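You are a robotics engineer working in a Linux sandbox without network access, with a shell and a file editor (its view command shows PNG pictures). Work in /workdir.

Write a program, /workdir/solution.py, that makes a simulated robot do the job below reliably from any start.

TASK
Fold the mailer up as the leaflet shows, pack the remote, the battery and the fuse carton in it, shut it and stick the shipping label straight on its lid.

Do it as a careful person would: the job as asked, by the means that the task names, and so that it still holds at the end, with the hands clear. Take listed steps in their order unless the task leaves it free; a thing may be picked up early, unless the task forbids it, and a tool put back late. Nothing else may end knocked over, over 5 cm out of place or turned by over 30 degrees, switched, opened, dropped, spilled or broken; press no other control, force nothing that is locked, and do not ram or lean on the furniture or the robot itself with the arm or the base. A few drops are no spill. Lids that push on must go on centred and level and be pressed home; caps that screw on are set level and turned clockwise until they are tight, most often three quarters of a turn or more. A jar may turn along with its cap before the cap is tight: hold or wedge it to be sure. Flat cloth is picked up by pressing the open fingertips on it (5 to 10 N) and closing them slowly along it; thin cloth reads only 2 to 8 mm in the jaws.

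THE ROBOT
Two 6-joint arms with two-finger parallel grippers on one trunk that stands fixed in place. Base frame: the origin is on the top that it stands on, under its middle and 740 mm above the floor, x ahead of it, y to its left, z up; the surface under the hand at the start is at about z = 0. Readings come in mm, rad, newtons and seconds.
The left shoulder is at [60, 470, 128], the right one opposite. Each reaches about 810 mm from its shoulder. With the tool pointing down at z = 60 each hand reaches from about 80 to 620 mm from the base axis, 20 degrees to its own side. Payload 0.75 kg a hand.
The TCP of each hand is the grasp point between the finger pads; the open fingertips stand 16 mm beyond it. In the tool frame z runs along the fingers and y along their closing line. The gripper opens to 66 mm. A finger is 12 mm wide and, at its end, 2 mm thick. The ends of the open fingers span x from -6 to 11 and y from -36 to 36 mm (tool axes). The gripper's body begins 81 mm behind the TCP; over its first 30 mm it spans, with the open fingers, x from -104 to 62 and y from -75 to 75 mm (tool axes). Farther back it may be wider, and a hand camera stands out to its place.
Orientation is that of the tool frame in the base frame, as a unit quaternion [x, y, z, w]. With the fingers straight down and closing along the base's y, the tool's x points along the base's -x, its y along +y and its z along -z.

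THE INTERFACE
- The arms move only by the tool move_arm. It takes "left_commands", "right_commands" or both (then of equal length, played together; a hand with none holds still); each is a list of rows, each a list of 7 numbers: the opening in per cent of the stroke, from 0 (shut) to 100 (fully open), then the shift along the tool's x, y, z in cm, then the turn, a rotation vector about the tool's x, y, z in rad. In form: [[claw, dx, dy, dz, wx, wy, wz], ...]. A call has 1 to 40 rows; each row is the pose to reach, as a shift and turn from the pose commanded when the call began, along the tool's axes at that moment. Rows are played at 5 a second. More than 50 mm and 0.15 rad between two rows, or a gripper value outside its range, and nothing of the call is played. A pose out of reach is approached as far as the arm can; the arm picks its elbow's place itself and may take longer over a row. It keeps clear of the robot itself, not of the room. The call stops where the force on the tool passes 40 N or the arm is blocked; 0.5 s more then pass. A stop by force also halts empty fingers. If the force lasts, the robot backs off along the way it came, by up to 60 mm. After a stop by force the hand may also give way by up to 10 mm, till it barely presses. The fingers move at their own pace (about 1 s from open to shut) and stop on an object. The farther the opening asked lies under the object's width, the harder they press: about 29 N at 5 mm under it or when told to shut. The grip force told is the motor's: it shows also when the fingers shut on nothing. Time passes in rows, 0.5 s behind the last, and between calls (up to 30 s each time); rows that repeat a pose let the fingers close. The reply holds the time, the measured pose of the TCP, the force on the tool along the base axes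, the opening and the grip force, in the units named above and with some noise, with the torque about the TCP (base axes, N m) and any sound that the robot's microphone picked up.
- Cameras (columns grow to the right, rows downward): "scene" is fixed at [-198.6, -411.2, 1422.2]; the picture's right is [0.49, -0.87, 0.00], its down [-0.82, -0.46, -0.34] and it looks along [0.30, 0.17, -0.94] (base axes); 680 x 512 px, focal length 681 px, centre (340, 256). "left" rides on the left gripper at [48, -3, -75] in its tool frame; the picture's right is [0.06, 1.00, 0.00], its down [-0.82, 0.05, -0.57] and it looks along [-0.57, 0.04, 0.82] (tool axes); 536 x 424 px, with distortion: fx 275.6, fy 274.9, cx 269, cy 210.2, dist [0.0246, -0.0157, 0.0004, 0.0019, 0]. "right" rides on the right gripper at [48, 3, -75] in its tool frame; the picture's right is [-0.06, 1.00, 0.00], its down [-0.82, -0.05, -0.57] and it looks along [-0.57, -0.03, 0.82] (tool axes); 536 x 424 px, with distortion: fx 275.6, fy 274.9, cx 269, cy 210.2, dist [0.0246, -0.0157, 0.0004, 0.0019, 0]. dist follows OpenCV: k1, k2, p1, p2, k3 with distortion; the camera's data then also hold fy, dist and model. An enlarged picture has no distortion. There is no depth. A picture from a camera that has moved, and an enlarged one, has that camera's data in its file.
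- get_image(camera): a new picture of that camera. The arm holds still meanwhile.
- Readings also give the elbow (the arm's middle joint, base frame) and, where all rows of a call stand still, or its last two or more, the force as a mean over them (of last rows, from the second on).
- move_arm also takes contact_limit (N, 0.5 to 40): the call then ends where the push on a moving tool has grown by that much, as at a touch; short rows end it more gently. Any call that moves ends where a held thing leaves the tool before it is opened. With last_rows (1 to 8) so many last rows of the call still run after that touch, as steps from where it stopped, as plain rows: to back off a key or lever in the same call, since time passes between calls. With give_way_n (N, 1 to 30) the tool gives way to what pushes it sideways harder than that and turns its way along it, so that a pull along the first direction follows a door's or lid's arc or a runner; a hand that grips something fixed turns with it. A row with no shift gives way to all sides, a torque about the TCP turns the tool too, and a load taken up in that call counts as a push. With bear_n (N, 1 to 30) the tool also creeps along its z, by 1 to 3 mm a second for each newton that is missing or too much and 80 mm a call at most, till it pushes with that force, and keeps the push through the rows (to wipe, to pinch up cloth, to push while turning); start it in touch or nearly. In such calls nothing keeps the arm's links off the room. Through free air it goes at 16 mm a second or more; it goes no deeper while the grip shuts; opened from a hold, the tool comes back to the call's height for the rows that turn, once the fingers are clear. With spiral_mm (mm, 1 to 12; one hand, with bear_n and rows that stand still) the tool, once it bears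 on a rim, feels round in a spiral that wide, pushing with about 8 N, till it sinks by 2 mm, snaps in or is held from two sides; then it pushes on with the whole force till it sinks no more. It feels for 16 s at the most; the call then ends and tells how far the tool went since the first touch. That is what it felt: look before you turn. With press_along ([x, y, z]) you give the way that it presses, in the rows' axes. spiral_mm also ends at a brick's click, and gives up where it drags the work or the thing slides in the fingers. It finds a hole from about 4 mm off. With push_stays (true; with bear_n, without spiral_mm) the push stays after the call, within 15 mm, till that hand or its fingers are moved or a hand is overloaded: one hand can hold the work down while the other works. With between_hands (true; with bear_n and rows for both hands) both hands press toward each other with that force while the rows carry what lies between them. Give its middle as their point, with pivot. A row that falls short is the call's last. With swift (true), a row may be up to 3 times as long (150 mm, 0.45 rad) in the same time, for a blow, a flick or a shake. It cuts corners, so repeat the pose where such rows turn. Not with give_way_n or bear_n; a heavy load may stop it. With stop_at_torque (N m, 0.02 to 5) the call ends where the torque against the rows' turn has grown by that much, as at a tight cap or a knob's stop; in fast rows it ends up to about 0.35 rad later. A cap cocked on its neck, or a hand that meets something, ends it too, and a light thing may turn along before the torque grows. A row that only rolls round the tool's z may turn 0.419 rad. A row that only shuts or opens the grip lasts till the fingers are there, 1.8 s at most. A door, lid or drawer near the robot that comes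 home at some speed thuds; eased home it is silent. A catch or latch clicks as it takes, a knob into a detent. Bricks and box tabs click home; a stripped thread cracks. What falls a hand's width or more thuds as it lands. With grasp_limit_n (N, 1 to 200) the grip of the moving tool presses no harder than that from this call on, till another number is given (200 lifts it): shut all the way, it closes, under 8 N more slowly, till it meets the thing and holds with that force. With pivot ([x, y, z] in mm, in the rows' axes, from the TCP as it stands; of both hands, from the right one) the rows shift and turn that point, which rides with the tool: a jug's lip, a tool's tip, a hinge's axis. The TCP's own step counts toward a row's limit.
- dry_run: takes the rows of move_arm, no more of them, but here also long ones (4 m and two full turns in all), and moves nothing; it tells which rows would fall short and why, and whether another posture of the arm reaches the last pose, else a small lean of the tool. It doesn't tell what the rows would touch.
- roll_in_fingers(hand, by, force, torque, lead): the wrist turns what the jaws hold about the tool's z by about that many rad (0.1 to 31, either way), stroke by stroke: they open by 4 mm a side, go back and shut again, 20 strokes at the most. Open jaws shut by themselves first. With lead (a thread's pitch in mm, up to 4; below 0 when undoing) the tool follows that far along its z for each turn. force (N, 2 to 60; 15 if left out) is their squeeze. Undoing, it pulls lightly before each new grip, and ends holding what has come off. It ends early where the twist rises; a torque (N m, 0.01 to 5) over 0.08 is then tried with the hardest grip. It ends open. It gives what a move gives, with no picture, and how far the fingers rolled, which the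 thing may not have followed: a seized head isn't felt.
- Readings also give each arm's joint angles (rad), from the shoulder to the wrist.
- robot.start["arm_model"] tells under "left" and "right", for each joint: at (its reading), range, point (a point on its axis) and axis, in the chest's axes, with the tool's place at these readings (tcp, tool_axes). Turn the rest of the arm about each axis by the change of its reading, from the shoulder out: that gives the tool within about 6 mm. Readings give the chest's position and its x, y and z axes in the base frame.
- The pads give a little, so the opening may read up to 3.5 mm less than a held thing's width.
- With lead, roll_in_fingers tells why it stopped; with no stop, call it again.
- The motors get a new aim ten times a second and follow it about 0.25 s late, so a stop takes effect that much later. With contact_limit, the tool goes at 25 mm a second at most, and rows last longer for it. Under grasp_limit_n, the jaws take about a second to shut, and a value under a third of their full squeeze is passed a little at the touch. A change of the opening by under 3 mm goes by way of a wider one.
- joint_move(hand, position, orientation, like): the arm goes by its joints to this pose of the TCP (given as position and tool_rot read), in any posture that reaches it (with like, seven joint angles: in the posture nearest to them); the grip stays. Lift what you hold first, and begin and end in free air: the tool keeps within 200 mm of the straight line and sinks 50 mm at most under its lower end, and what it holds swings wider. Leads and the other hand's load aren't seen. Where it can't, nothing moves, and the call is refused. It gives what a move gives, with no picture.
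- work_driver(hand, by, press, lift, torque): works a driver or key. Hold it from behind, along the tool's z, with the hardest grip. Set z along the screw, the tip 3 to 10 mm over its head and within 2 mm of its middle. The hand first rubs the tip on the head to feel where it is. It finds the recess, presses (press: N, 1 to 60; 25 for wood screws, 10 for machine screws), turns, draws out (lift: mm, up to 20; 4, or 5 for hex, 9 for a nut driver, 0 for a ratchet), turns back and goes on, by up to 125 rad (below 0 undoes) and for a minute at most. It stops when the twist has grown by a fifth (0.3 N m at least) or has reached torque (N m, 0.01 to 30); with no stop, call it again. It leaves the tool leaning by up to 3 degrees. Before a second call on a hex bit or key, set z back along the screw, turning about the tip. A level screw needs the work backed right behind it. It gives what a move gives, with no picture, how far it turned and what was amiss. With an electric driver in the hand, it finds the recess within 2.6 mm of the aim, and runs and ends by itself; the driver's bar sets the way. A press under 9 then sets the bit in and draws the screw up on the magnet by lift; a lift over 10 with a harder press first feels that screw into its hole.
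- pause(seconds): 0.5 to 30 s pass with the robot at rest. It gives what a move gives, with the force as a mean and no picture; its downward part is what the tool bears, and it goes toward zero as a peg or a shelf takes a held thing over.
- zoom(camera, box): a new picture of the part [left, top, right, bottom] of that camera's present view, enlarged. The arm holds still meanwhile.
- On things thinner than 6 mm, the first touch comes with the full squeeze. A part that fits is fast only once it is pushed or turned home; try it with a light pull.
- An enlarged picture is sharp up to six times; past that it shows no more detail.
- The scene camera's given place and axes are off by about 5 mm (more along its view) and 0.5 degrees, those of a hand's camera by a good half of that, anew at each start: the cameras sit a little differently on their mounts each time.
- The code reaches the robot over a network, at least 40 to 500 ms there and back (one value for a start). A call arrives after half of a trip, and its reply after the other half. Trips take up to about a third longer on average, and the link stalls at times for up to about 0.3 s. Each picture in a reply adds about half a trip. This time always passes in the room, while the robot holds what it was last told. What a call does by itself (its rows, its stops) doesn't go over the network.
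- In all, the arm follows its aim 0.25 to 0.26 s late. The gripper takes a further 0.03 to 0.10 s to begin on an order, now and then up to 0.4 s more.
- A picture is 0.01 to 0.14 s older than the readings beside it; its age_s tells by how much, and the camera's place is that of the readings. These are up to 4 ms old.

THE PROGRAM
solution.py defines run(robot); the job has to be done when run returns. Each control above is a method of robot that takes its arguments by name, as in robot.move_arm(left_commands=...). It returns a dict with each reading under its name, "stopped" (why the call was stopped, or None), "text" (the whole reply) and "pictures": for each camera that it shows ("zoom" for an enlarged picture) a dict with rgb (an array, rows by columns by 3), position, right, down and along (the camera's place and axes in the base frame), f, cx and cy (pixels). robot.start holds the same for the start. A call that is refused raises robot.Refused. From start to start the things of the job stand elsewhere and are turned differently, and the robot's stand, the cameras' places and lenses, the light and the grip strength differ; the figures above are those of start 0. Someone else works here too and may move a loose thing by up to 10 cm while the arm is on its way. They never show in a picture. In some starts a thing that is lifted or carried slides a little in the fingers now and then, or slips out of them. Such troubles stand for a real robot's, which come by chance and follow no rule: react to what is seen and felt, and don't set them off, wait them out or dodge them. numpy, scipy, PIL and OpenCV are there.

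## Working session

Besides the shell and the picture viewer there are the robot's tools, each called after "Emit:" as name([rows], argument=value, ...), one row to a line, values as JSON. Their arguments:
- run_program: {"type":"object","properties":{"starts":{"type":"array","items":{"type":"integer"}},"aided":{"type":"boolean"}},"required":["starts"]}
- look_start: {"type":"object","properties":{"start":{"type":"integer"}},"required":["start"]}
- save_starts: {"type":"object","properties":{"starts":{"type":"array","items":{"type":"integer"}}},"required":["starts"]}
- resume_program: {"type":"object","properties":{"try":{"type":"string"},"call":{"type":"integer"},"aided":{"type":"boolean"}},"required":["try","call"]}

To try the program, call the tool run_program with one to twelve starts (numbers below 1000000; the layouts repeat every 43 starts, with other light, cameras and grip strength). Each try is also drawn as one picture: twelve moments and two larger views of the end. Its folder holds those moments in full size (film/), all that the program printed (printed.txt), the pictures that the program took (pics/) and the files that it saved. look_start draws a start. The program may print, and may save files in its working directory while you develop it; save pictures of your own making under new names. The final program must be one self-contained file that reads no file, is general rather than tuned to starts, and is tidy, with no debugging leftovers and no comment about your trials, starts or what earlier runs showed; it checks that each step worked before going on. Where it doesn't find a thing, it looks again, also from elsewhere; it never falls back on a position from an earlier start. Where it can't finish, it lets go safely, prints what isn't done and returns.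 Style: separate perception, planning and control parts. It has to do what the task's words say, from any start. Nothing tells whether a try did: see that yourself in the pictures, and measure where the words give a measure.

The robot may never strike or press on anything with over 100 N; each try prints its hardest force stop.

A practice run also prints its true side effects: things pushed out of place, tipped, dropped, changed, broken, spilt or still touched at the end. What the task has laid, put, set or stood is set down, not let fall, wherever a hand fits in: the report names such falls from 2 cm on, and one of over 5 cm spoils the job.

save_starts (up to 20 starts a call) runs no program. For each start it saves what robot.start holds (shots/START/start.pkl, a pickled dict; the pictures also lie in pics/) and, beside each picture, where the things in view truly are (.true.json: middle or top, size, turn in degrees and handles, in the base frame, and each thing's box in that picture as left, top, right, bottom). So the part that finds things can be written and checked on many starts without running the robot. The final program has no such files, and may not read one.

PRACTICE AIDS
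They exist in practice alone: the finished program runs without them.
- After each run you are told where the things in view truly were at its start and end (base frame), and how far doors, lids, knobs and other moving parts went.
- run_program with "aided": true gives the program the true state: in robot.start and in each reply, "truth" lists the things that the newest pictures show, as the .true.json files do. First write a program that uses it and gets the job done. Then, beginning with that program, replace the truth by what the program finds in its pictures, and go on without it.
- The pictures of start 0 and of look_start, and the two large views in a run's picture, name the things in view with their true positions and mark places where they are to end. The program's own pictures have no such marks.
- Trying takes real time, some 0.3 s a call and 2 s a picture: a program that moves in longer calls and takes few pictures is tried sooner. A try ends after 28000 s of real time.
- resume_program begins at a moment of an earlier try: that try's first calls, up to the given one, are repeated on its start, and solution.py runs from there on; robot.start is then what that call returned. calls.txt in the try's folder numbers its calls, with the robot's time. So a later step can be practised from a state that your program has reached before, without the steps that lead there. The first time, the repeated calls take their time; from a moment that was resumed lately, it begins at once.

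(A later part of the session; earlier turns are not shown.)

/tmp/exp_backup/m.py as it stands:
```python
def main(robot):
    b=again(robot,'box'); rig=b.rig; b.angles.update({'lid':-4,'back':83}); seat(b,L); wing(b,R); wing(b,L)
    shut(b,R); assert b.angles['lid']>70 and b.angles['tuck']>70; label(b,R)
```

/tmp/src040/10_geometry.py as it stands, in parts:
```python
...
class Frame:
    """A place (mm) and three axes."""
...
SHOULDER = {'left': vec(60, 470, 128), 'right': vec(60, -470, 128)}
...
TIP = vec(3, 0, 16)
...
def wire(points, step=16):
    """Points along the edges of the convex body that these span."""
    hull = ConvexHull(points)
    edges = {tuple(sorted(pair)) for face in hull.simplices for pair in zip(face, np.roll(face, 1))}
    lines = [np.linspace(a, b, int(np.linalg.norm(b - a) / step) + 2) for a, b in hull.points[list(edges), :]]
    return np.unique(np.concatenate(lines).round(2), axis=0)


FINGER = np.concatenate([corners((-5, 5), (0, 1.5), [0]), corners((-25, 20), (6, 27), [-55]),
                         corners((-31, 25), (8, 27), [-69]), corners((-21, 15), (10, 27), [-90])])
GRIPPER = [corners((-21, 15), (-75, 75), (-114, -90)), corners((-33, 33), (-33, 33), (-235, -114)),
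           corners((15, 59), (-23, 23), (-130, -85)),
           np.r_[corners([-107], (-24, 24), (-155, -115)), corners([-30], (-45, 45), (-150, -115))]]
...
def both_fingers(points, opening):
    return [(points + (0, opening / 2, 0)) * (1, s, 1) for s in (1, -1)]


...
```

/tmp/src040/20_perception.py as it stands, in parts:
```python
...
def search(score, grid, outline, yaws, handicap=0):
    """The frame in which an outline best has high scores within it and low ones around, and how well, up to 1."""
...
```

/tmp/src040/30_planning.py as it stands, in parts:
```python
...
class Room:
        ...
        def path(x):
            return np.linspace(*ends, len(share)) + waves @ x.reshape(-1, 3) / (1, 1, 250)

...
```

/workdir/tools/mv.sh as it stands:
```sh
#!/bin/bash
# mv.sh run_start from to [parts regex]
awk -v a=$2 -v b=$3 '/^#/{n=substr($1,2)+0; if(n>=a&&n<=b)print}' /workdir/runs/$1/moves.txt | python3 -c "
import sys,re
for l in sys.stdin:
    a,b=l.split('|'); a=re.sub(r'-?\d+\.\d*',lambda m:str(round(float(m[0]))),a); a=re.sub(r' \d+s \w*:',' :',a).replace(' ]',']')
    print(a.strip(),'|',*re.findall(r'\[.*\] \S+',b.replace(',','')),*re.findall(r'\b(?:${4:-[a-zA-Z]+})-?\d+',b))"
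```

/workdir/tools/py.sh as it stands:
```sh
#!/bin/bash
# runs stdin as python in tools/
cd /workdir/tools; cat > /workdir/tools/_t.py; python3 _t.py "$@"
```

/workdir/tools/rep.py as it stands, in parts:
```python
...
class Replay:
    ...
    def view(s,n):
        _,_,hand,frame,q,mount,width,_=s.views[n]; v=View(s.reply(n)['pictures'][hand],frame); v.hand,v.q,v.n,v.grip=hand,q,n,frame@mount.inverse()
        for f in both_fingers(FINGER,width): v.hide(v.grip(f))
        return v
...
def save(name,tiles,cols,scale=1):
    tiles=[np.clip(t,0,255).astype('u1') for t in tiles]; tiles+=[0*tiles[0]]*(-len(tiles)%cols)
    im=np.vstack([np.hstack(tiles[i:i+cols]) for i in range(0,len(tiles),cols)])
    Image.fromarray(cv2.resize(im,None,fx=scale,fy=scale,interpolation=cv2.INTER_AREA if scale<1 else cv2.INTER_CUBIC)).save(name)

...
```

```bash
cd /workdir && tools/mv.sh 040_start185 294 303 'X'; tools/mv.sh 040_start172 416 436 X; tail -10 runs/040_start172/out.txt | cut -c1-100;  tools/py.sh <<'E'
from rep import *
import re
# all self-collision stops: closest approach of my gripper model to the base axis / upper arm
for d in sorted(glob.glob('/workdir/runs/0[34]*/log.pkl')):
    try: R=Replay(os.path.dirname(d))
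    except Exception: continue
    last=None
    for n,name,k,r in R.log:
        m=re.search(r"(left|right) hand out of reach.*meet ([^;]*)",r.get('text',''))
        if m:
            h=m[1]; F=Frame(r[h+'_position'],Rotation.from_quat(r[h+'_tool_rot']).as_matrix())@Frame(TIP)
            if last is not None and np.linalg.norm(F.p-last)<4: continue
            last=F.p; o=[]
            for nm,P in zip(('rail','body','cam','dummy','fing'),[wire(g,8) for g in GRIPPER]+[np.concatenate(both_fingers(wire(FINGER,8),r[h+'_width']))]):
                X=F(P); rr=np.linalg.norm((X-SHOULDER[h])[:,:2],axis=1); i=rr.argmin(); o.append(f'{nm} r{rr[i]:.0f} z{X[i,2]:.0f} zmin{X[:,2].min():.0f}')
            print(d[14:26],n,m[2][4:],*o,sep='|')
Q=Replay('040_start174'); ns=[n for n in Q.views if n>330]; print(ns[:12])
save('/workdir/pics/t.png',[Q.view(n).rgb for n in (352,364)],2,0.9)
E
```

```text
#294 :1984 l[-451 -44 86] e[2 -1 0] F[1 1 2] w66 | [323 11 2] -83
#296 :1989 l[-430 64 221] e[0 -1 1] F[-1 -5 -4] w66 | [323 11 2] -83
#297 :1902 l[-230 12 251] e[0 -3 1] F[3 4 2] w66 r[230 15 250] e[0 0 0] F[1 -4 -2] w65 | [323 11 2] -83
#299 687s slide l[-417 -105 52] e[0 2 2] F[1 4 0] w0 | [323 11 2] -83
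#301 689s slide l[-418 -105 52] e[0 0 0] F[2 2 1] w0 | [323 11 2] -83
#302 :1824 l[-324 18 222] e[2 0 2] F[-3 -4 -4] w0 | [323 11 2] -83
#303 :1824 l[-229 14 252] e[1 -1 2] F[4 4 2] w65 r[230 16 249] e[0 1 -1] F[4 -6 -4] w65 | [323 11 2] -83
#416 :1983 r[524 60 216] e[-7 -2 -4] F[0 5 2] w66 | [298 30 2] -92
#417 :1984 r[517 -32 241] e[-6 -3 -4] F[1 4 2] w66 | [298 30 2] -92
#419 :2196 r[473 -72 179] e[-8 -1 -4] F[0 1 2] w60 | [298 30 2] -92
#421 :2197 r[472 -71 117] e[0 0 0] F[-2 -1 2] w60 | [298 30 2] -92
#423 :1839 l[-230 14 250] e[0 0 0] F[0 1 2] w65 r[472 -72 116] e[0 0 0] F[1 -1 -1] w66 | [298 30 2] -92
#424 :1839 l[-230 14 250] e[0 0 0] F[-1 -1 -2] w65 | [298 30 2] -92
#425 :1989 r[436 53 218] e[-1 0 -2] F[4 -4 -2] w66 | [298 30 2] -92
#426 :1902 l[-229 16 249] e[1 1 -1] F[-2 -3 -2] w65 r[231 14 247] e[1 -1 -3] F[-4 4 3] w66 | [298 30 2] -92
#427 :1983 r[533 61 218] e[1 -2 -2] F[1 5 2] w66 | [298 30 2] -92
#428 :1984 r[526 -29 255] e[1 0 0] F[0 4 3] w66 | [298 30 2] -92
#430 :2196 r[479 -79 185] e[0 0 -1] F[-1 0 4] w60 | [298 30 2] -92
#432 :2197 r[480 -79 125] e[0 0 0] F[-2 0 2] w60 | [298 30 2] -92
#433 :1839 l[-230 16 250] e[0 0 0] F[0 -1 1] w65 r[479 -79 171] e[-1 0 1] F[0 1 -5] w66 | [298 30 2] -92
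#434 :1989 r[447 56 220] e[-2 -1 0] F[4 -4 -1] w66 | [298 30 2] -92
#435 :1902 l[-231 14 248] e[-1 -1 -2] F[3 3 3] w65 r[230 15 248] e[0 0 -2] F[-5 4 4] w66 | [298 30 2] -92
#436 :1839 l[-231 13 247] e[0 0 0] F[3 5 3] w65 r[229 16 247] e[0 1 -2] F[3 -4 -5] w66 | [298 30 2] -92
   >> 421 ["right hand out of reach, approached as far as the arm can: row 1 (row 1: the arm would m
   >> 422 ["right hand out of reach, approached as far as the arm can: row 1 (row 1: the arm would m
   >> 423 ["stopped in row 1 (right hand): the arm was blocked (arm near the robot's body); the comm
  label fit (-2,2,-2.4)
  #429 saw label err(0,0,-0.3)
  label (-7, ('right', (50, -65, 0), 1))
   >> 431 ["right hand out of reach, approached as far as the arm can: row 3 (row 3: the arm would m
   >> 432 ["right hand out of reach, approached as far as the arm can: row 1 (row 1: the arm would m
  GET CLEAR None
END 1001s real 1952s F86 B85 L97 T82 oR90 rR94 iR85 beR90 feR90 wR89 oL90 rL80 iL99 beL90 feL90 wL95
037_start52/|140|robot's body|rail r109 z110 zmin87|body r101 z238 zmin123|cam r166 z143 zmin100|dummy r109 z158 zmin120|fing r126 z85 zmin15
038_start82/|34|robot's body|rail r76 z180 zmin156|body r89 z305 zmin184|cam r104 z201 zmin156|dummy r126 z220 zmin185|fing r115 z140 zmin75
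038_start82/|36|robot's body|rail r55 z156 zmin132|body r67 z280 zmin160|cam r85 z176 zmin132|dummy r106 z196 zmin161|fing r93 z116 zmin51
038_start82/|48|robot's body|rail r73 z177 zmin153|body r87 z301 zmin181|cam r104 z198 zmin153|dummy r122 z217 zmin182|fing r114 z137 zmin72
038_start82/|50|robot's body|rail r56 z155 zmin131|body r70 z279 zmin158|cam r87 z175 zmin130|dummy r107 z194 zmin159|fing r95 z114 zmin49
038_start82/|62|robot's body|rail r72 z182 zmin159|body r85 z307 zmin186|cam r102 z203 zmin158|dummy r122 z223 zmin188|fing r112 z143 zmin77
038_start82/|63|robot's body|rail r54 z158 zmin134|body r66 z282 zmin162|cam r84 z178 zmin134|dummy r105 z198 zmin163|fing r93 z118 zmin53
038_start82/|76|robot's body|rail r73 z181 zmin157|body r86 z306 zmin185|cam r102 z202 zmin157|dummy r123 z221 zmin186|fing r113 z142 zmin76
038_start82/|78|robot's body|rail r55 z157 zmin133|body r66 z281 zmin161|cam r84 z177 zmin133|dummy r106 z197 zmin162|fing r93 z117 zmin52
039_start99/|283|robot's body|rail r86 z165 zmin145|body r130 z183 zmin174|cam r143 z153 zmin147|dummy r119 z186 zmin174|fing r101 z128 zmin62
040_start172|351|robot's body|rail r139 z111 zmin85|body r155 z158 zmin110|cam r120 z171 zmin139|dummy r191 z106 zmin63|fing r105 z99 zmin79
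040_start172|360|robot's body|rail r140 z94 zmin74|body r153 z144 zmin107|cam r115 z158 zmin133|dummy r190 z100 zmin73|fing r100 z96 zmin75
040_start172|369|robot's body|rail r140 z116 zmin90|body r158 z158 zmin111|cam r169 z119 zmin87|dummy r121 z217 zmin150|fing r104 z103 zmin84
040_start172|394|robot's body|rail r144 z92 zmin72|body r157 z142 zmin105|cam r119 z156 zmin131|dummy r194 z98 zmin71|fing r103 z94 zmin73
040_start172|406|robot's body|rail r143 z115 zmin89|body r161 z157 zmin110|cam r172 z117 zmin86|dummy r124 z216 zmin148|fing r107 z99 zmin82
040_start172|431|robot's body|rail r137 z93 zmin73|body r151 z143 zmin105|cam r114 z156 zmin132|dummy r188 z98 zmin70|fing r101 z95 zmin74
040_start185|280|robot's body|rail r124 z151 zmin126|body r132 z175 zmin149|cam r111 z155 zmin137|dummy r181 z158 zmin128|fing r114 z117 zmin50
040_start185|281|robot's body|rail r120 z147 zmin124|body r128 z172 zmin147|cam r107 z151 zmin134|dummy r177 z155 zmin126|fing r111 z128 zmin47
040_start185|288|robot's body|rail r124 z152 zmin127|body r132 z176 zmin150|cam r111 z156 zmin138|dummy r181 z159 zmin129|fing r114 z118 zmin51
040_start185|289|robot's body|rail r120 z147 zmin125|body r128 z172 zmin148|cam r107 z152 zmin135|dummy r177 z155 zmin127|fing r111 z129 zmin48
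040_start185|298|robot's body|rail r100 z183 zmin135|body r143 z191 zmin170|cam r143 z160 zmin145|dummy r152 z199 zmin170|fing r133 z134 zmin73
040_start185|300|robot's body|rail r76 z162 zmin115|body r119 z171 zmin150|cam r119 z140 zmin125|dummy r129 z178 zmin150|fing r109 z113 zmin53
040_start185|315|robot's body|rail r78 z153 zmin106|body r122 z162 zmin141|cam r135 z133 zmin118|dummy r112 z167 zmin138|fing r111 z104 zmin44
040_start185|327|robot's body|rail r122 z149 zmin127|body r130 z174 zmin150|cam r110 z153 zmin137|dummy r179 z157 zmin129|fing r113 z130 zmin50
040_start185|330|robot's body|rail r120 z144 zmin126|body r126 z170 zmin147|cam r106 z149 zmin134|dummy r176 z153 zmin127|fing r110 z126 zmin47
040_start198|35|robot's body|rail r107 z137 zmin123|body r135 z165 zmin144|cam r132 z144 zmin130|dummy r165 z147 zmin123|fing r108 z120 zmin43
[336, 337, 340, 346, 347, 352, 358, 359, 364, 370, 371, 375]
```

View /workdir/pics/t.png

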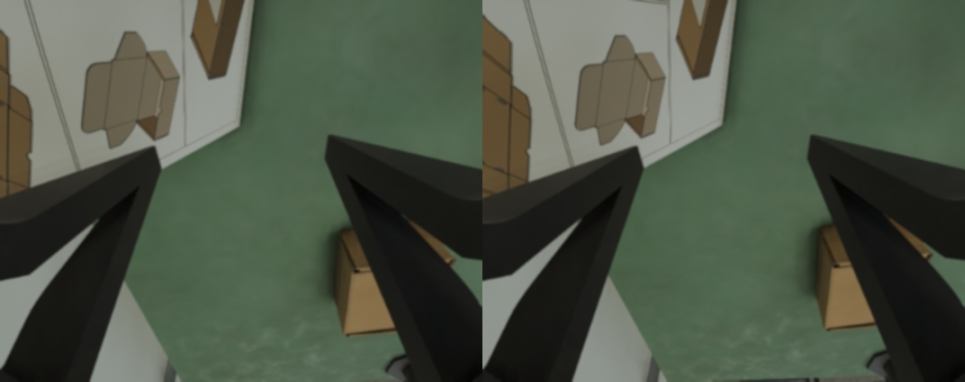

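```bash
cd /workdir; ls; wc -l src/*; cat exp/m.py; cat mk.sh; ls tools; ls -d tries/* runs/* 2>/dev/null | tail -20
```

```text
__pycache__
exp
mk.sh
old
pics
runs
shots
solution.py
src
start0
state
tools
   251 src/10_geometry.py
   318 src/20_perception.py
   212 src/25_mailer.py
   303 src/30_planning.py
   341 src/33_steps.py
   228 src/36_handling.py
   210 src/40_control.py
   385 src/50_job.py
  2248 total
MOST = 3
#!/bin/bash
cd /workdir; cat src/*.py "$@" > solution.py; python3 -m py_compile solution.py; date
_t.py
_u.py
cases.py
devtest.py
dry.py
dryall.sh
drysum.py
ed.py
fitk.py
fitm.py
fitp.py
last.sh
lay.py
layouts.py
lid.sh
mont.py
mv.sh
out.sh
py.sh
rep.py
solid.py
surv.py
runs/038_start82
runs/038_start90
runs/039_start125
runs/039_start133
runs/039_start48
runs/039_start59
runs/039_start89
runs/039_start99
runs/040_start172
runs/040_start174
runs/040_start177
runs/040_start183
runs/040_start185
runs/040_start188
runs/040_start189
runs/040_start190
runs/040_start198
runs/040_start205
runs/040_start209
runs/040_start212
```

```bash
cd /workdir; cat src/50_job.py
```

```text
# ======================================================================
# The job: look, do the next step, look whether it worked
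# ======================================================================
class Job:
    TRIES = 4

    def __init__(self, robot):
        self.rig, self.tries, self.rounds = Rig(robot), Counter(), []
        self.mailer = self.label = self.fixed = self.load = None
        self.items, self.packed, self.views = {}, {}, []

    def count(self, *what, most=TRIES):
        self.tries[what] += 1
        if self.tries[what] > most:
            raise CannotGoOn('this kept failing: ' + ' '.join(what).replace('_', ' '))

    def persist(self, stage):
        """Does a stage. After a blocked move the hands get clear, and the stage goes on from what is seen then."""
        while True:
            with suppress(Blocked):
                return stage()
            self.count('move the hands', most=6)
            with suppress(Blocked):
                self.get_clear()
                if self.fixed:
                    self.observe(self.mailer)

    def get_clear(self):
        with suppress(Blocked):
            if self.load:
                self.set_down(*self.load)
        self.rig.let_go()

    @property
    def room(self):
        return furnish(self.fixed, self.items, self.label)

    def go_home(self):
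        self.rig.move({hand: [HOME.on_side_of(hand).placed(self.station)] for hand in HANDS}, FAST, 0.73, by_joints=True)

    @property
    def from_home(self):
        station = self.station
        return max(np.linalg.norm(self.rig[hand].aim.frame.p - HOME.on_side_of(hand).placed(station).frame.p) for hand in HANDS)

    @property
    def station(self):
        """The frame nearest to the mailer's in which both hands have room to stand by."""
        here = pose_of(self.mailer.frame)
        poses = np.r_[[here], STATIONS] if abs(wrap(here[2] - BEST_STATION[2])) < 0.7 else STATIONS
        slack = self.fixed.slack({hand: [HOME.on_side_of(hand)] for hand in HANDS}, poses)
        return on_table(*poses[np.argmin(np.linalg.norm((poses - here)[:, :2], axis=1) + np.abs(poses[:, 2] - BEST_STATION[2])
                                         + 50 * np.maximum(-5 - slack, 0))])

    # ---- Looking
    def look_from(self, ways, frame):
        views = []
        for w in ways:
            self.rig.move({hand: [w.on_side_of(hand).placed(frame)] for hand in HANDS}, FAST, learn=0.4 * (w is not HOME))
            views += [self.rig.look(hand) for hand in HANDS]
        return views

    def calibrate(self, views):
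        """Learns the arms' errors from views of the flat mailer, and with them its exact place."""
        rig = self.rig
        self.rounds.append([])
        for _ in range(2):
            found = [(view, locate_camera(view, self.mailer.frame)) for view in views]
            self.rounds[-1] = [(view.hand, view.q, *place) for view, place in found if place]
            models, shift = fit_arms(self.rounds, {hand: rig[hand].mount for hand in HANDS})
            self.mailer = Mailer(shift @ self.mailer.frame)
            for hand, arm in rig.arms.items():
                arm.model, arm.aim = models[hand], Way(models[hand].frame(arm.wanted), arm.aim.opening)
            for view in views:
                view.frame = rig[view.hand].camera(view.q)
            if len(self.rounds[-1]) > 0.8 * len(views):
                break

    def survey(self):
        """Finds the mailer, the items, the label and the free table."""
        rig, middle = self.rig, on_table(*BEST_STATION)
        views, overviews = [], []
        for w in SURVEY:
            views += self.look_from([w], middle)
            if w in (SURVEY[0], SURVEY[-1]):
                overviews.append(rig.overview())
        for hand, arm in rig.arms.items():
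            arm.mount = fit_mount([view for view in views if view.hand == hand], arm.mount, STROKE)
        for view in views:
            rig.hide_fingers(view)
        blank = next(filter(None, map(find_blank, overviews + [rig.scene] + views)), None)
        if blank is None:
            raise CannotGoOn('the mailer is not to be seen')
        self.mailer = Mailer(blank)
        self.calibrate(views)
        located = next(filter(None, (locate_camera(view, self.mailer.frame, 0.15) for view in overviews)), None)
        for view in overviews + [rig.scene] if located else ():
            view.frame = located[0]
        views += overviews
        found = {name: self.search(name, views) for name in (*ITEMS, 'label')}
        self.label, self.items = found.pop('label'), found
        self.fixed = fixtures(clear_table(views + [rig.scene]), self.mailer, self.items, self.label)

    def search(self, name, views, near=None, not_at=()):
        """A thing's rough frame; more views from elsewhere are added till it shows."""
        for w in [None, *WIDE_SURVEY]:
            if w:
                self.go_home()
                views += self.look_from([w], on_table(*BEST_STATION)) + [self.rig.overview()]
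                self.go_home()
            frame = search_thing(views, name, near, not_at)
            if frame:
                return frame
        raise CannotGoOn(f'the {name} is not to be seen')

    def look_closely(self, hand, name, rough, height, camera):
        """A thing's exact frame, or None, from a hand's camera over where it was last seen."""
        viewpoint = best_viewpoint(with_mailer(self.room, self.mailer), hand, rough.p, height, camera)
        if np.linalg.norm(viewpoint.frame.p - self.rig[hand].frame.p) > 200:
            self.rig.swing(hand, near_shoulder(hand, viewpoint, 220))
        self.rig.swing(hand, viewpoint)
        return find_thing(self.rig.look(hand), name, rough.p)

    def withdraw(self, hand):
        aim = self.rig[hand].aim
        self.rig.move({hand: [aim.but(max(110 - aim.frame.p[2], 0)), near_shoulder(hand, aim, 220)]}, FAST)
        self.go_home()

    def observe(self, expected):
        """Sees from both hands where the mailer stands and how far its creases are folded."""
        before, self.mailer = self.mailer, expected
        for _ in range(3):
            if self.from_home > 30:
                self.go_home()
            self.views = [self.rig.look(hand) for hand in HANDS]
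            self.mailer, doubt = fit_mailer(self.views, expected.changed(self.mailer.frame), before)
            if doubt < SURE and self.from_home < 45:
                return
            if doubt > SURE and before.angles['front'] < WALL_STILL_UP:
                self.mailer = before = before.changed(find_blank(self.rig.overview()))
        if doubt > 4 * SURE:
            raise CannotGoOn('the mailer is not to be made out')

    # ---- Items
    def find_item(self, name):
        """Looks at an item from closer and closer, till it is where it was last seen. Gives the best grip on it."""
        height, close, missed, hand = FAR_LOOK, CLOSE_LOOK, [], None
        while True:
            self.count('look at the', name, most=24)
            last = self.items[name]
            hand, frame, *_ = best_item_grip(with_mailer(self.room, self.mailer), name, last, hand)
            seen = self.look_closely(hand, name, frame, height, frame.yaw / DEG + 90)
            if seen:
                self.items[name] = seen = seen if np.cos(seen.yaw - frame.yaw) > 0 else seen @ HALF_TURN
                grip = best_item_grip(with_mailer(self.room, self.mailer), name, seen, hand)
                if grip[0] != hand:
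                    self.withdraw(hand)
                elif height == close and np.linalg.norm(seen.p - last.p) < 15 and grip[1] is seen:
                    return grip
            elif height < FAR_LOOK:
                close += 20
            else:
                self.withdraw(hand)
                missed_before = [place for place in missed if np.linalg.norm(place - last.p) < 20]
                missed.append(last.p)
                self.items[name] = self.search(name, [self.rig.overview()], missed[0], missed_before)
            height = close if seen else FAR_LOOK

    def pick_up(self, name):
        """Grips an item and lifts it a little. Gives the hand, the item's frame on the table and the hand's lean."""
        rig, squeeze, failed = self.rig, ITEMS[name][0] - 5, 0
        while True:
            self.count('pick up the', name, most=9)
            hand, frame, lean, slack = self.find_item(name)
            if slack < 4 * failed and self.nudge(hand, name, slack - 12 * failed):
                continue
            grip = item_grip(name, lean).placed(frame)
            rig.perform([({hand: [grip.but(35)]}, dict(speed=FAST, learn=0.4, by_joints=True)), ({hand: [grip]}, dict(speed=60, within=8)),
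                         ({hand: [grip.but(0, squeeze)]}, {}), ({hand: [grip.but(32, squeeze)]}, dict(speed=100))])
            if self.holds(hand, name):
                self.load = hand, name, lean, frame
                return hand, frame, lean
            failed += 1
            if rig[hand].aim.opening == squeeze and rig[hand].width > squeeze + 1:
                rig.perform([({hand: [grip.but(2, squeeze)] + [grip.but(2)] * 3 + [grip.but(60)]}, dict(speed=100))])

    def nudge(self, looking, name, slack):
        """Pushes an item out of a tight spot, unless that is tighter still than gripping it there."""
        merit, hand, ways, pushed = nudges(with_mailer(self.room, self.mailer), name, self.items[name])[3 * self.tries['nudge the', name]]
        if merit < 4 * slack:
            return False
        self.count('nudge the', name, most=6)
        self.withdraw(looking)
        self.rig.perform([({hand: [near_shoulder(hand, ways[0], 220), ways[0]]}, dict(speed=FAST, by_joints=True)), ({hand: ways[1:]}, dict(speed=70))])
        self.withdraw(hand)
        self.items[name] = pushed
        return True

    def holds(self, hand, name):
        return -4.2 < self.rig[hand].width - ITEMS[name][0] < 3

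    def set_down(self, hand, name, lean, place):
        grip = item_grip(name, lean).but(opening=ITEMS[name][0] - 5).placed(place)
        self.rig.move({hand: [grip.but(30)]})
        with suppress(Blocked):
            self.rig.move({hand: [grip.but(0.5)]}, speed=60)
        self.items[name], self.load = place, None
        self.rig.move({hand: [self.rig[hand].aim.but(opening=grip.opening + 20)]})
        self.withdraw(hand)

    def clear_items(self, wanted):
        """Sets aside the items that lie where these points have to go."""
        for name in self.items:
            if self.room.only(name).gaps(wanted).min() < 14:
                hand, frame, lean = self.pick_up(name)
                place = parking_place(with_mailer(self.room, self.mailer), name, hand, frame, lean, wanted[wanted[:, 2] < 35])
                self.set_down(hand, name, lean, place)

    def put_in(self, name):
        """Carries an item into the box. Gives its place there if the hand kept hold of it all the way."""
        rig, place = self.rig, packing_place(name, self.packed)
        hand, origin, lean = self.pick_up(name)
        way_in, down, way_out = ([w.placed(self.mailer.frame) for w in ways] for ways in packing_ways(name, hand, lean, place))
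        lifted = near_shoulder(hand, rig[hand].aim, 110)
        rig.move({hand: [lifted]})
        rig.swing(hand, way_in[0])
        if not self.holds(hand, name):
            self.load = None
            return None
        try:
            rig.move({hand: way_in[1:]}, learn=0.3)
            rig.move({hand: down[:1]}, speed=90, learn=0.3, within=8)
            rig.move({hand: down[1:]}, speed=40)
        except Blocked:
            rig.move({hand: way_in[::-1]})
            rig.swing(hand, lifted)
            return self.set_down(hand, name, lean, origin)
        held, self.load = self.holds(hand, name), None
        rig.move({hand: way_out[:1]})
        rig.move({hand: way_out[1:]})
        return place if held else None

    def pack(self):
        fixed = self.room.without(*ITEMS)
        if not self.packed:
            self.slide_to(best_station(fixed, last_steps(fixed, self.mailer, self.items, self.label)), 25)
        while self.items:
            name = next(iter(self.items))
            self.count('pack the', name)
            place = self.put_in(name)
            self.observe(self.mailer)
            place = find_in_box(self.views, self.mailer, name) or place
            if place:
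                self.packed[name] = place
                del self.items[name]
        self.mailer.done.add('packed')

    # ---- Folding
    def slide_to(self, goal, within=12):
        """Moves the mailer to a pose, after the items that are in its way or in that of the coming steps."""
        while np.linalg.norm(wrap((pose_of(self.mailer.frame) - goal) / (1000, 1000, 1)) * (1000, 1000, 150)) > within:
            self.count('slide the mailer', most=20)
            mailer, flat = self.mailer, self.mailer.angles['front'] < WALL_STILL_UP
            path = slide_path(self.room, mailer, goal)
            fixed = self.room.without(*ITEMS)
            end, moves = cage(fixed, path) if flat else tow(fixed, mailer, path)
            if end < 1:
                return
            later = [carried(swept(choices[0]), goal[None])[0] for choices, _ in coming_steps(mailer, 9 * flat)]
            self.clear_items(np.concatenate([*carried(mailer.points(), path), *(swept(ways) for ways, _ in moves), *later]))
            self.rig.perform(moves)
            self.observe(mailer.changed(on_table(*path[end])))

    def set_up(self):
        """Brings the flat mailer to where both arms can work on it, and calibrates them there."""
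        self.go_home()
        self.slide_to(best_station(self.room.without(*ITEMS), coming_steps(self.mailer)))
        pose = pose_of(self.station)[None]
        ways = [w for w in CLOSE_SURVEY if w is HOME or self.room.slack({hand: [w.on_side_of(hand)] for hand in HANDS}, pose)[0] > 0]
        self.calibrate(self.look_from(ways, self.station))

    def best_plan(self, pose):
        fixed = self.room.without(*ITEMS)
        return max(((fixed.slack(plan.ways(), pose[None])[0], plan) for plan in next_plans(self.mailer)), key=lambda pair: pair[0])

    def do_step(self, step):
        slack, plan = self.best_plan(pose_of(self.mailer.frame))
        if slack < 0 and step is not press_lid and self.mailer.angles['lid'] < 30:
            goal = best_station(self.room.without(*ITEMS), coming_steps(self.mailer))
            if self.best_plan(goal)[0] > slack + 5:
                self.slide_to(goal)
                slack, plan = self.best_plan(pose_of(self.mailer.frame))
        self.count(step.__name__, plan.hand)
        was_up = self.mailer.angles['outer', SIDE[plan.hand]] > SIDE_UP
        self.clear_items(self.mailer.frame(swept(plan.ways())))
        self.rig.clicks = 0
        self.rig.perform(plan.moves, self.mailer.frame)
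        unheard = step is roll_side and self.rig.clicks < 2
        self.observe(self.mailer.changed(None, plan.result, () if unheard else plan.done))
        if unheard and self.mailer.angles['outer', SIDE[plan.hand]] > SIDE_UP and was_up:
            self.mailer = self.mailer.changed(None, plan.result, plan.done)

    def fold(self):
        while step := next_step(self.mailer)[0]:
            self.do_step(step)

    # ---- The label
    def find_label(self):
        """Looks at the label closely. Gives the hand that did."""
        while True:
            self.count('look at the label', most=8)
            hand = min(HANDS, key=lambda hand: np.linalg.norm(self.label.p - SHOULDER[hand]))
            seen = self.look_closely(hand, 'label', self.label, 100 + 10 * self.tries['look at the label',], -90 * SIDE[hand])
            if seen:
                self.label = seen
                return hand
            self.withdraw(hand)
            self.label = self.search('label', [self.rig.overview()], self.label.p)

    def peel(self):
        """Pinches the label's free end and draws it off the feeder. Gives the hand, its grip and the half turns to make."""
        rig, refused = self.rig, []
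        while True:
            looking = self.find_label()
            options = [option for option in label_options(self.room, self.label, self.mailer) if option[1:3] not in refused]
            if not options:
                raise CannotGoOn('no hand can get at the label')
            _, hand, grip, turns = options[0]
            if hand != looking:
                self.withdraw(looking)
            near, pinch, off = ([w.placed(self.label) for w in ways] for ways in peel_label(*grip))
            try:
                rig.swing(hand, near[0].but(20))
                rig.move({hand: near}, learn=0.4, within=7)
                break
            except Blocked:
                refused.append((hand, grip))
                rig.let_go()
                self.withdraw(hand)
        rig.move({hand: pinch}, speed=35)
        rig.move({hand: off}, speed=40)
        rig.move({hand: [off[-1].but(50)]})
        return hand, grip, turns

    def stick(self):
        rig, box = self.rig, self.mailer.frame
        while True:
            hand, grip, turns = self.peel()
            shown, expected = show_label(hand, *grip[1:])
            rig.swing(hand, shown.but(20).placed(box), shown.placed(box))
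            seen = SLABS['label'].fit(rig.look(OTHER[hand]), rig[hand].frame @ shown.frame.inverse() @ expected, (12, 6, 3))
            left_behind = not seen and search_thing([rig.overview()], 'label', self.label.p)
            if not left_behind or np.linalg.norm(left_behind.p - self.label.p) > 30:
                break
            self.go_home()
        slip = seen.inverse() @ rig[hand].frame @ shown.frame.inverse() @ expected if seen else Frame()
        plan = label_plan(self.mailer, hand, grip, turns, slip)
        rig.swing(hand, plan.ways()[hand][0].but(30).placed(box))
        while rig[hand].aim.opening == 0:
            self.count('lay the label')
            rig.perform(plan.moves, box)

    def inspect(self):
        self.observe(self.mailer)
        self.fold()
        target = self.mailer.frame @ label_place(self.mailer)
        found = [SLABS['label'].fit(view, target, (14, 7, 3)) for view in self.views]
        if not any(frame and abs(wrap(frame.yaw - target.yaw)) < 5 * DEG for frame in found):
            raise CannotGoOn('the label is not seen to lie straight on the lid')


def run(robot):
    job = Job(robot)
    stages = [(job.survey, 'finding the things'), (job.set_up, 'placing the mailer'), (job.fold, 'folding the mailer'),
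              (job.pack, 'packing the items'), (job.fold, 'shutting the lid'), (job.stick, 'sticking the label on'),
              (job.inspect, 'checking the parcel')]
    for i, (stage, _) in enumerate(stages):
        try:
            job.persist(stage)
        except (CannotGoOn, robot.Refused) as reason:
            print(f'Stopped: {reason}. Not done: {", ".join(name for _, name in stages[i:])}.')
            job.get_clear()
            return
```

```bash
cd /workdir; cat src/40_control.py
```

```text
# ======================================================================
# Control
# ======================================================================
class Blocked(Exception):
    """A force, or the end of their reach, stopped the hands."""


class CannotGoOn(Exception):
    """The job can't be finished."""


class Arm:
    """Turns true hand frames into commands, allowing for the joints' errors, friction and give."""
    PLAY = vec(2.8, 16, 9.2, 3.3, 4, 3.3) / 1000
    STIFFNESS = vec(170, 270, 320, 65, 200, 50) * 1000
    ENDS = vec(-3.03, -1.79, 0.05, -3.03, -1.81, -3.03), vec(3.03, 1.21, 3.08, 3.03, 2.18, 3.03)

    def __init__(self, hand, reply):
        self.hand, self.model = hand, ArmModel(hand)
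        self.read(reply)
        self.mount = self.told_mount = (self.tcp @ Frame(TIP)).inverse() @ View(reply['pictures'][hand]).frame
        self.sent = self.tcp
        self.aim = Way(self.frame, min(self.width, STROKE))
        self.wanted, self.lean, self.bias = self.q, np.zeros(6), np.zeros(6)

    def read(self, reply):
        self.tcp = Frame(reply[self.hand + '_position'], Rotation.from_quat(reply[self.hand + '_tool_rot']).as_matrix())
        self.q = inverse(self.hand, self.tcp)
        self.width = reply[self.hand + '_width']

    @property
    def frame(self):
        return self.model.frame(self.q)

    def command(self, way):
        q = self.model.angles(way.frame)
        give = np.zeros(6)
        if way.push.any():
            here = forward(self.hand, q)(TIP)
            levers = np.array([forward(self.hand, q + d)(TIP) - here for d in np.eye(6) * 1e-4]) / 1e-4
            give = levers @ way.push / self.STIFFNESS
        pressing_in_place = way.push.any() and np.allclose(q, self.wanted, atol=1e-6)
        self.lean = np.clip(self.lean + (q - self.wanted) / 0.0015, -1, 1) * (not pressing_in_place)
        self.wanted = q
        out = np.linalg.norm((way.frame((0, 0, -150)) - SHOULDER[self.hand])[:2])
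        sag = vec(0, (400 - out) * 3e-5, 0, 0, 0, 0)
        return forward(self.hand, np.clip(q + self.lean * self.PLAY + give + sag - self.bias, *self.ENDS))

    def camera(self, q):
        return self.model.frame(q) @ self.model.camera_turn @ self.mount

    def by_joints(self, ways):
        """The same ways with others between them, so that each joint turns evenly."""
        route = [self.aim]
        for goal in ways:
            ends = route[-1].frame, goal.frame
            a, b = map(self.model.angles, ends)
            count = int(np.abs(b - a).max() / 0.14) + 2
            for q, z in zip(np.linspace(a, b, count)[1:-1], np.linspace(ends[0].p[2], ends[1].p[2], count)[1:-1]):
                frame = self.model.frame(q)
                route.append(Way(frame.shifted(UP * max(z - frame.p[2], 0)), goal.opening))
            route.append(goal)
        return route[1:]

    def rest(self):
        """The command that leaves the joints where they are, with no pull against their friction."""
        self.lean = np.zeros(6)
        return self.command(self.aim)

    def rows(self, commands):
        steps = [(self.sent.inverse() @ w.frame, np.clip(w.opening / STROKE, 0, 1) * 100) for w in commands]
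        return [[float(x) for x in (claw, *step.p / 10, *rot_vector(step.R))] for step, claw in steps]


ROW_LIMITS = vec(49, 0.146)


def step_size(a, b, limits):
    step = a.frame.inverse() @ b.frame
    return max(vec(np.linalg.norm(step.p), np.linalg.norm(rot_vector(step.R))) / limits)


def rows_between(last, goal, limits):
    return max(1, int(np.ceil(max(step_size(last[hand], goal[hand], limits) for hand in HANDS) - 0.02)))


class Rig:
    """Both arms, the cameras and the microphone."""

    def __init__(self, robot):
        self.robot, self.clicks = robot, 0
        self.arms = {hand: Arm(hand, robot.start) for hand in HANDS}
        self.scene = View(robot.start['pictures']['scene'])

    def __getitem__(self, hand):
        return self.arms[hand]

    def commands(self, ways, speed, turn):
        """Each hand's commanded frame and opening, row by row."""
        rows, legs = [], max(map(len, ways.values()), default=1)
        for i in range(legs):
            last = {hand: self[hand].aim for hand in HANDS}
            goal = {hand: ways[hand][i] if i < len(ways.get(hand, ())) else last[hand] for hand in HANDS}
            count = rows_between(last, goal, (speed / 5, turn / 5))
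            eased = [count - 0.45, count - 0.13] if i == legs - 1 and rows_between(last, goal, (9, 0.04)) > count else []
            for k in vec(*range(1, count), *eased, count) / count:
                rows.append({})
                for hand, arm in self.arms.items():
                    a, b = last[hand], goal[hand]
                    arm.aim = Way(a.frame.toward(b.frame, k), b.opening, a.push + (b.push - a.push) * k)
                    rows[-1][hand] = Way(arm.command(arm.aim) if hand in ways else arm.rest(), b.opening)
        return rows

    def within_limits(self, rows):
        """The row last sent and these, with others between them where a step is longer than the robot takes."""
        fine = [{hand: Way(self[hand].sent, 0) for hand in HANDS}]
        for row in rows:
            last, parts = fine[-1], rows_between(fine[-1], row, ROW_LIMITS)
            fine += [{hand: Way(last[hand].frame.toward(w.frame, (i + 1) / parts), w.opening) for hand, w in row.items()}
                     for i in range(parts)]
        return fine

    def play(self, rows):
        """Plays the rows. Where a call ends early for a harmless reason, the next one takes up from there."""
        while rows:
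            rows = self.within_limits(rows)
            reply = self.robot.move_arm(**{hand + '_commands': self[hand].rows([row[hand] for row in rows[1:41]]) for hand in HANDS})
            self.clicks += (reply.get('heard') or '').count('click')
            let_go = re.search(r'stopped in row (\d+).*left the tool', reply['text'])
            short = re.findall(r'(left|right) hand out of reach.*?row (\d+).*?short by ([\d.]+) mm and ([\d.]+) rad', reply['text'])
            played = max(1, int(let_go[1]) - 1) if let_go else int(short[0][1]) if short else min(40, len(rows) - 1)
            missed = {hand: max(vec(float(shift), float(turn)) / ROW_LIMITS) for hand, _, shift, turn in short}
            for hand, arm in self.arms.items():
                arm.read(reply)
                before, last = rows[played - 1][hand], rows[played][hand]
                share = min(missed.get(hand, 0) / max(step_size(before, last, ROW_LIMITS), 1e-6), 1)
                arm.sent = arm.tcp if reply['stopped'] else last.frame.toward(before.frame, share)
            if (reply['stopped'] and not let_go) or max(missed.values(), default=0) > 0.45:
                for arm in self.arms.values():
                    arm.wanted, arm.aim = arm.q, Way(arm.frame, arm.aim.opening)
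                raise Blocked(reply['stopped'] or 'a pose is out of reach')
            rows = rows[played + 1:]

    def move(self, ways, speed=160, turn=0.68, learn=0, wait=0, by_joints=False, till_clicks=np.inf, within=np.inf):
        """Takes the hands through their ways together, at mm and rad a second; learns that share of the final error."""
        if self.clicks >= till_clicks:
            return
        if by_joints:
            ways = {hand: self[hand].by_joints(some) for hand, some in ways.items()}
        self.play(self.commands(ways, speed, turn))
        for arm in map(self.arms.get, ways):
            if np.linalg.norm(arm.frame.p - arm.aim.frame.p) > within:
                raise Blocked(f'the {arm.hand} hand missed its place')
            if not arm.aim.push.any():
                arm.bias += learn * np.clip(arm.q - arm.wanted, -0.015, 0.015)
        if wait:
            self.play(self.commands({}, speed, turn) * int(wait * 5))

    def perform(self, moves, frame=Frame()):
        """Makes the moves, or gives them up where they are blocked. Hands that have pushed on nothing yet go back as they came."""
        trail = [{hand: [self[hand].aim] for hand in HANDS}]
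        try:
            for ways, how in moves:
                placed = {hand: [w.placed(frame) for w in some] for hand, some in ways.items()}
                self.move(placed, **how)
                trail.append(placed)
        except Blocked:
            if any(w.push.any() for ways in trail for some in ways.values() for w in some):
                return self.let_go()
            for ways in reversed(trail):
                self.move({hand: some[::-1] for hand, some in ways.items()}, by_joints=True)

    def swing(self, hand, *ways, learn=0):
        """Takes one hand through free air, if need be by a detour on which it can turn freely."""
        try:
            self.move({hand: ways}, FAST, 0.73, learn, by_joints=True)
        except Blocked:
            detour = [near_shoulder(hand, w, max(w.frame.p[2], 170)) for w in (self[hand].aim, ways[0])]
            self.move({hand: [*detour, *ways]}, FAST, 0.73, learn, by_joints=True)

    def let_go(self):
        """Both hands ease off, open a little and rise."""
        loose = {hand: Way(arm.frame, min(arm.width + 12, STROKE)) for hand, arm in self.arms.items()}
        for hands in (HANDS, HANDS[:1], HANDS[1:]):
            with suppress(Blocked):
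                return self.move({hand: [w] * 3 + [w.but(max(170 - w.frame.p[2], 0))] for hand, w in loose.items() if hand in hands}, 80)

    def look(self, hand):
        """A view from a hand's camera, with the frame that it truly has."""
        arm = self[hand]
        view = View(self.robot.get_image(camera=hand)['pictures'][hand])
        view.hand, view.q = hand, inverse(hand, view.frame @ arm.told_mount.inverse() @ Frame(-TIP))
        view.frame = arm.camera(view.q)
        if arm.mount is not arm.told_mount:
            self.hide_fingers(view)
        return view

    def hide_fingers(self, view):
        arm = self[view.hand]
        for finger in both_fingers(FINGER, arm.width):
            view.hide((view.frame @ arm.mount.inverse())(finger))

    def overview(self):
        """The scene camera's view of the table, enlarged."""
        at = self.scene.project(corners((-60, 700), (-600, 600), [0]))
        height, width = self.scene.free.shape
        box = [int(x) for x in (*np.maximum(at.min(0), 0), *np.minimum(at.max(0), (width, height)))]
        return View(self.robot.zoom(camera='scene', box=box)['pictures']['zoom'], self.scene.frame)
```

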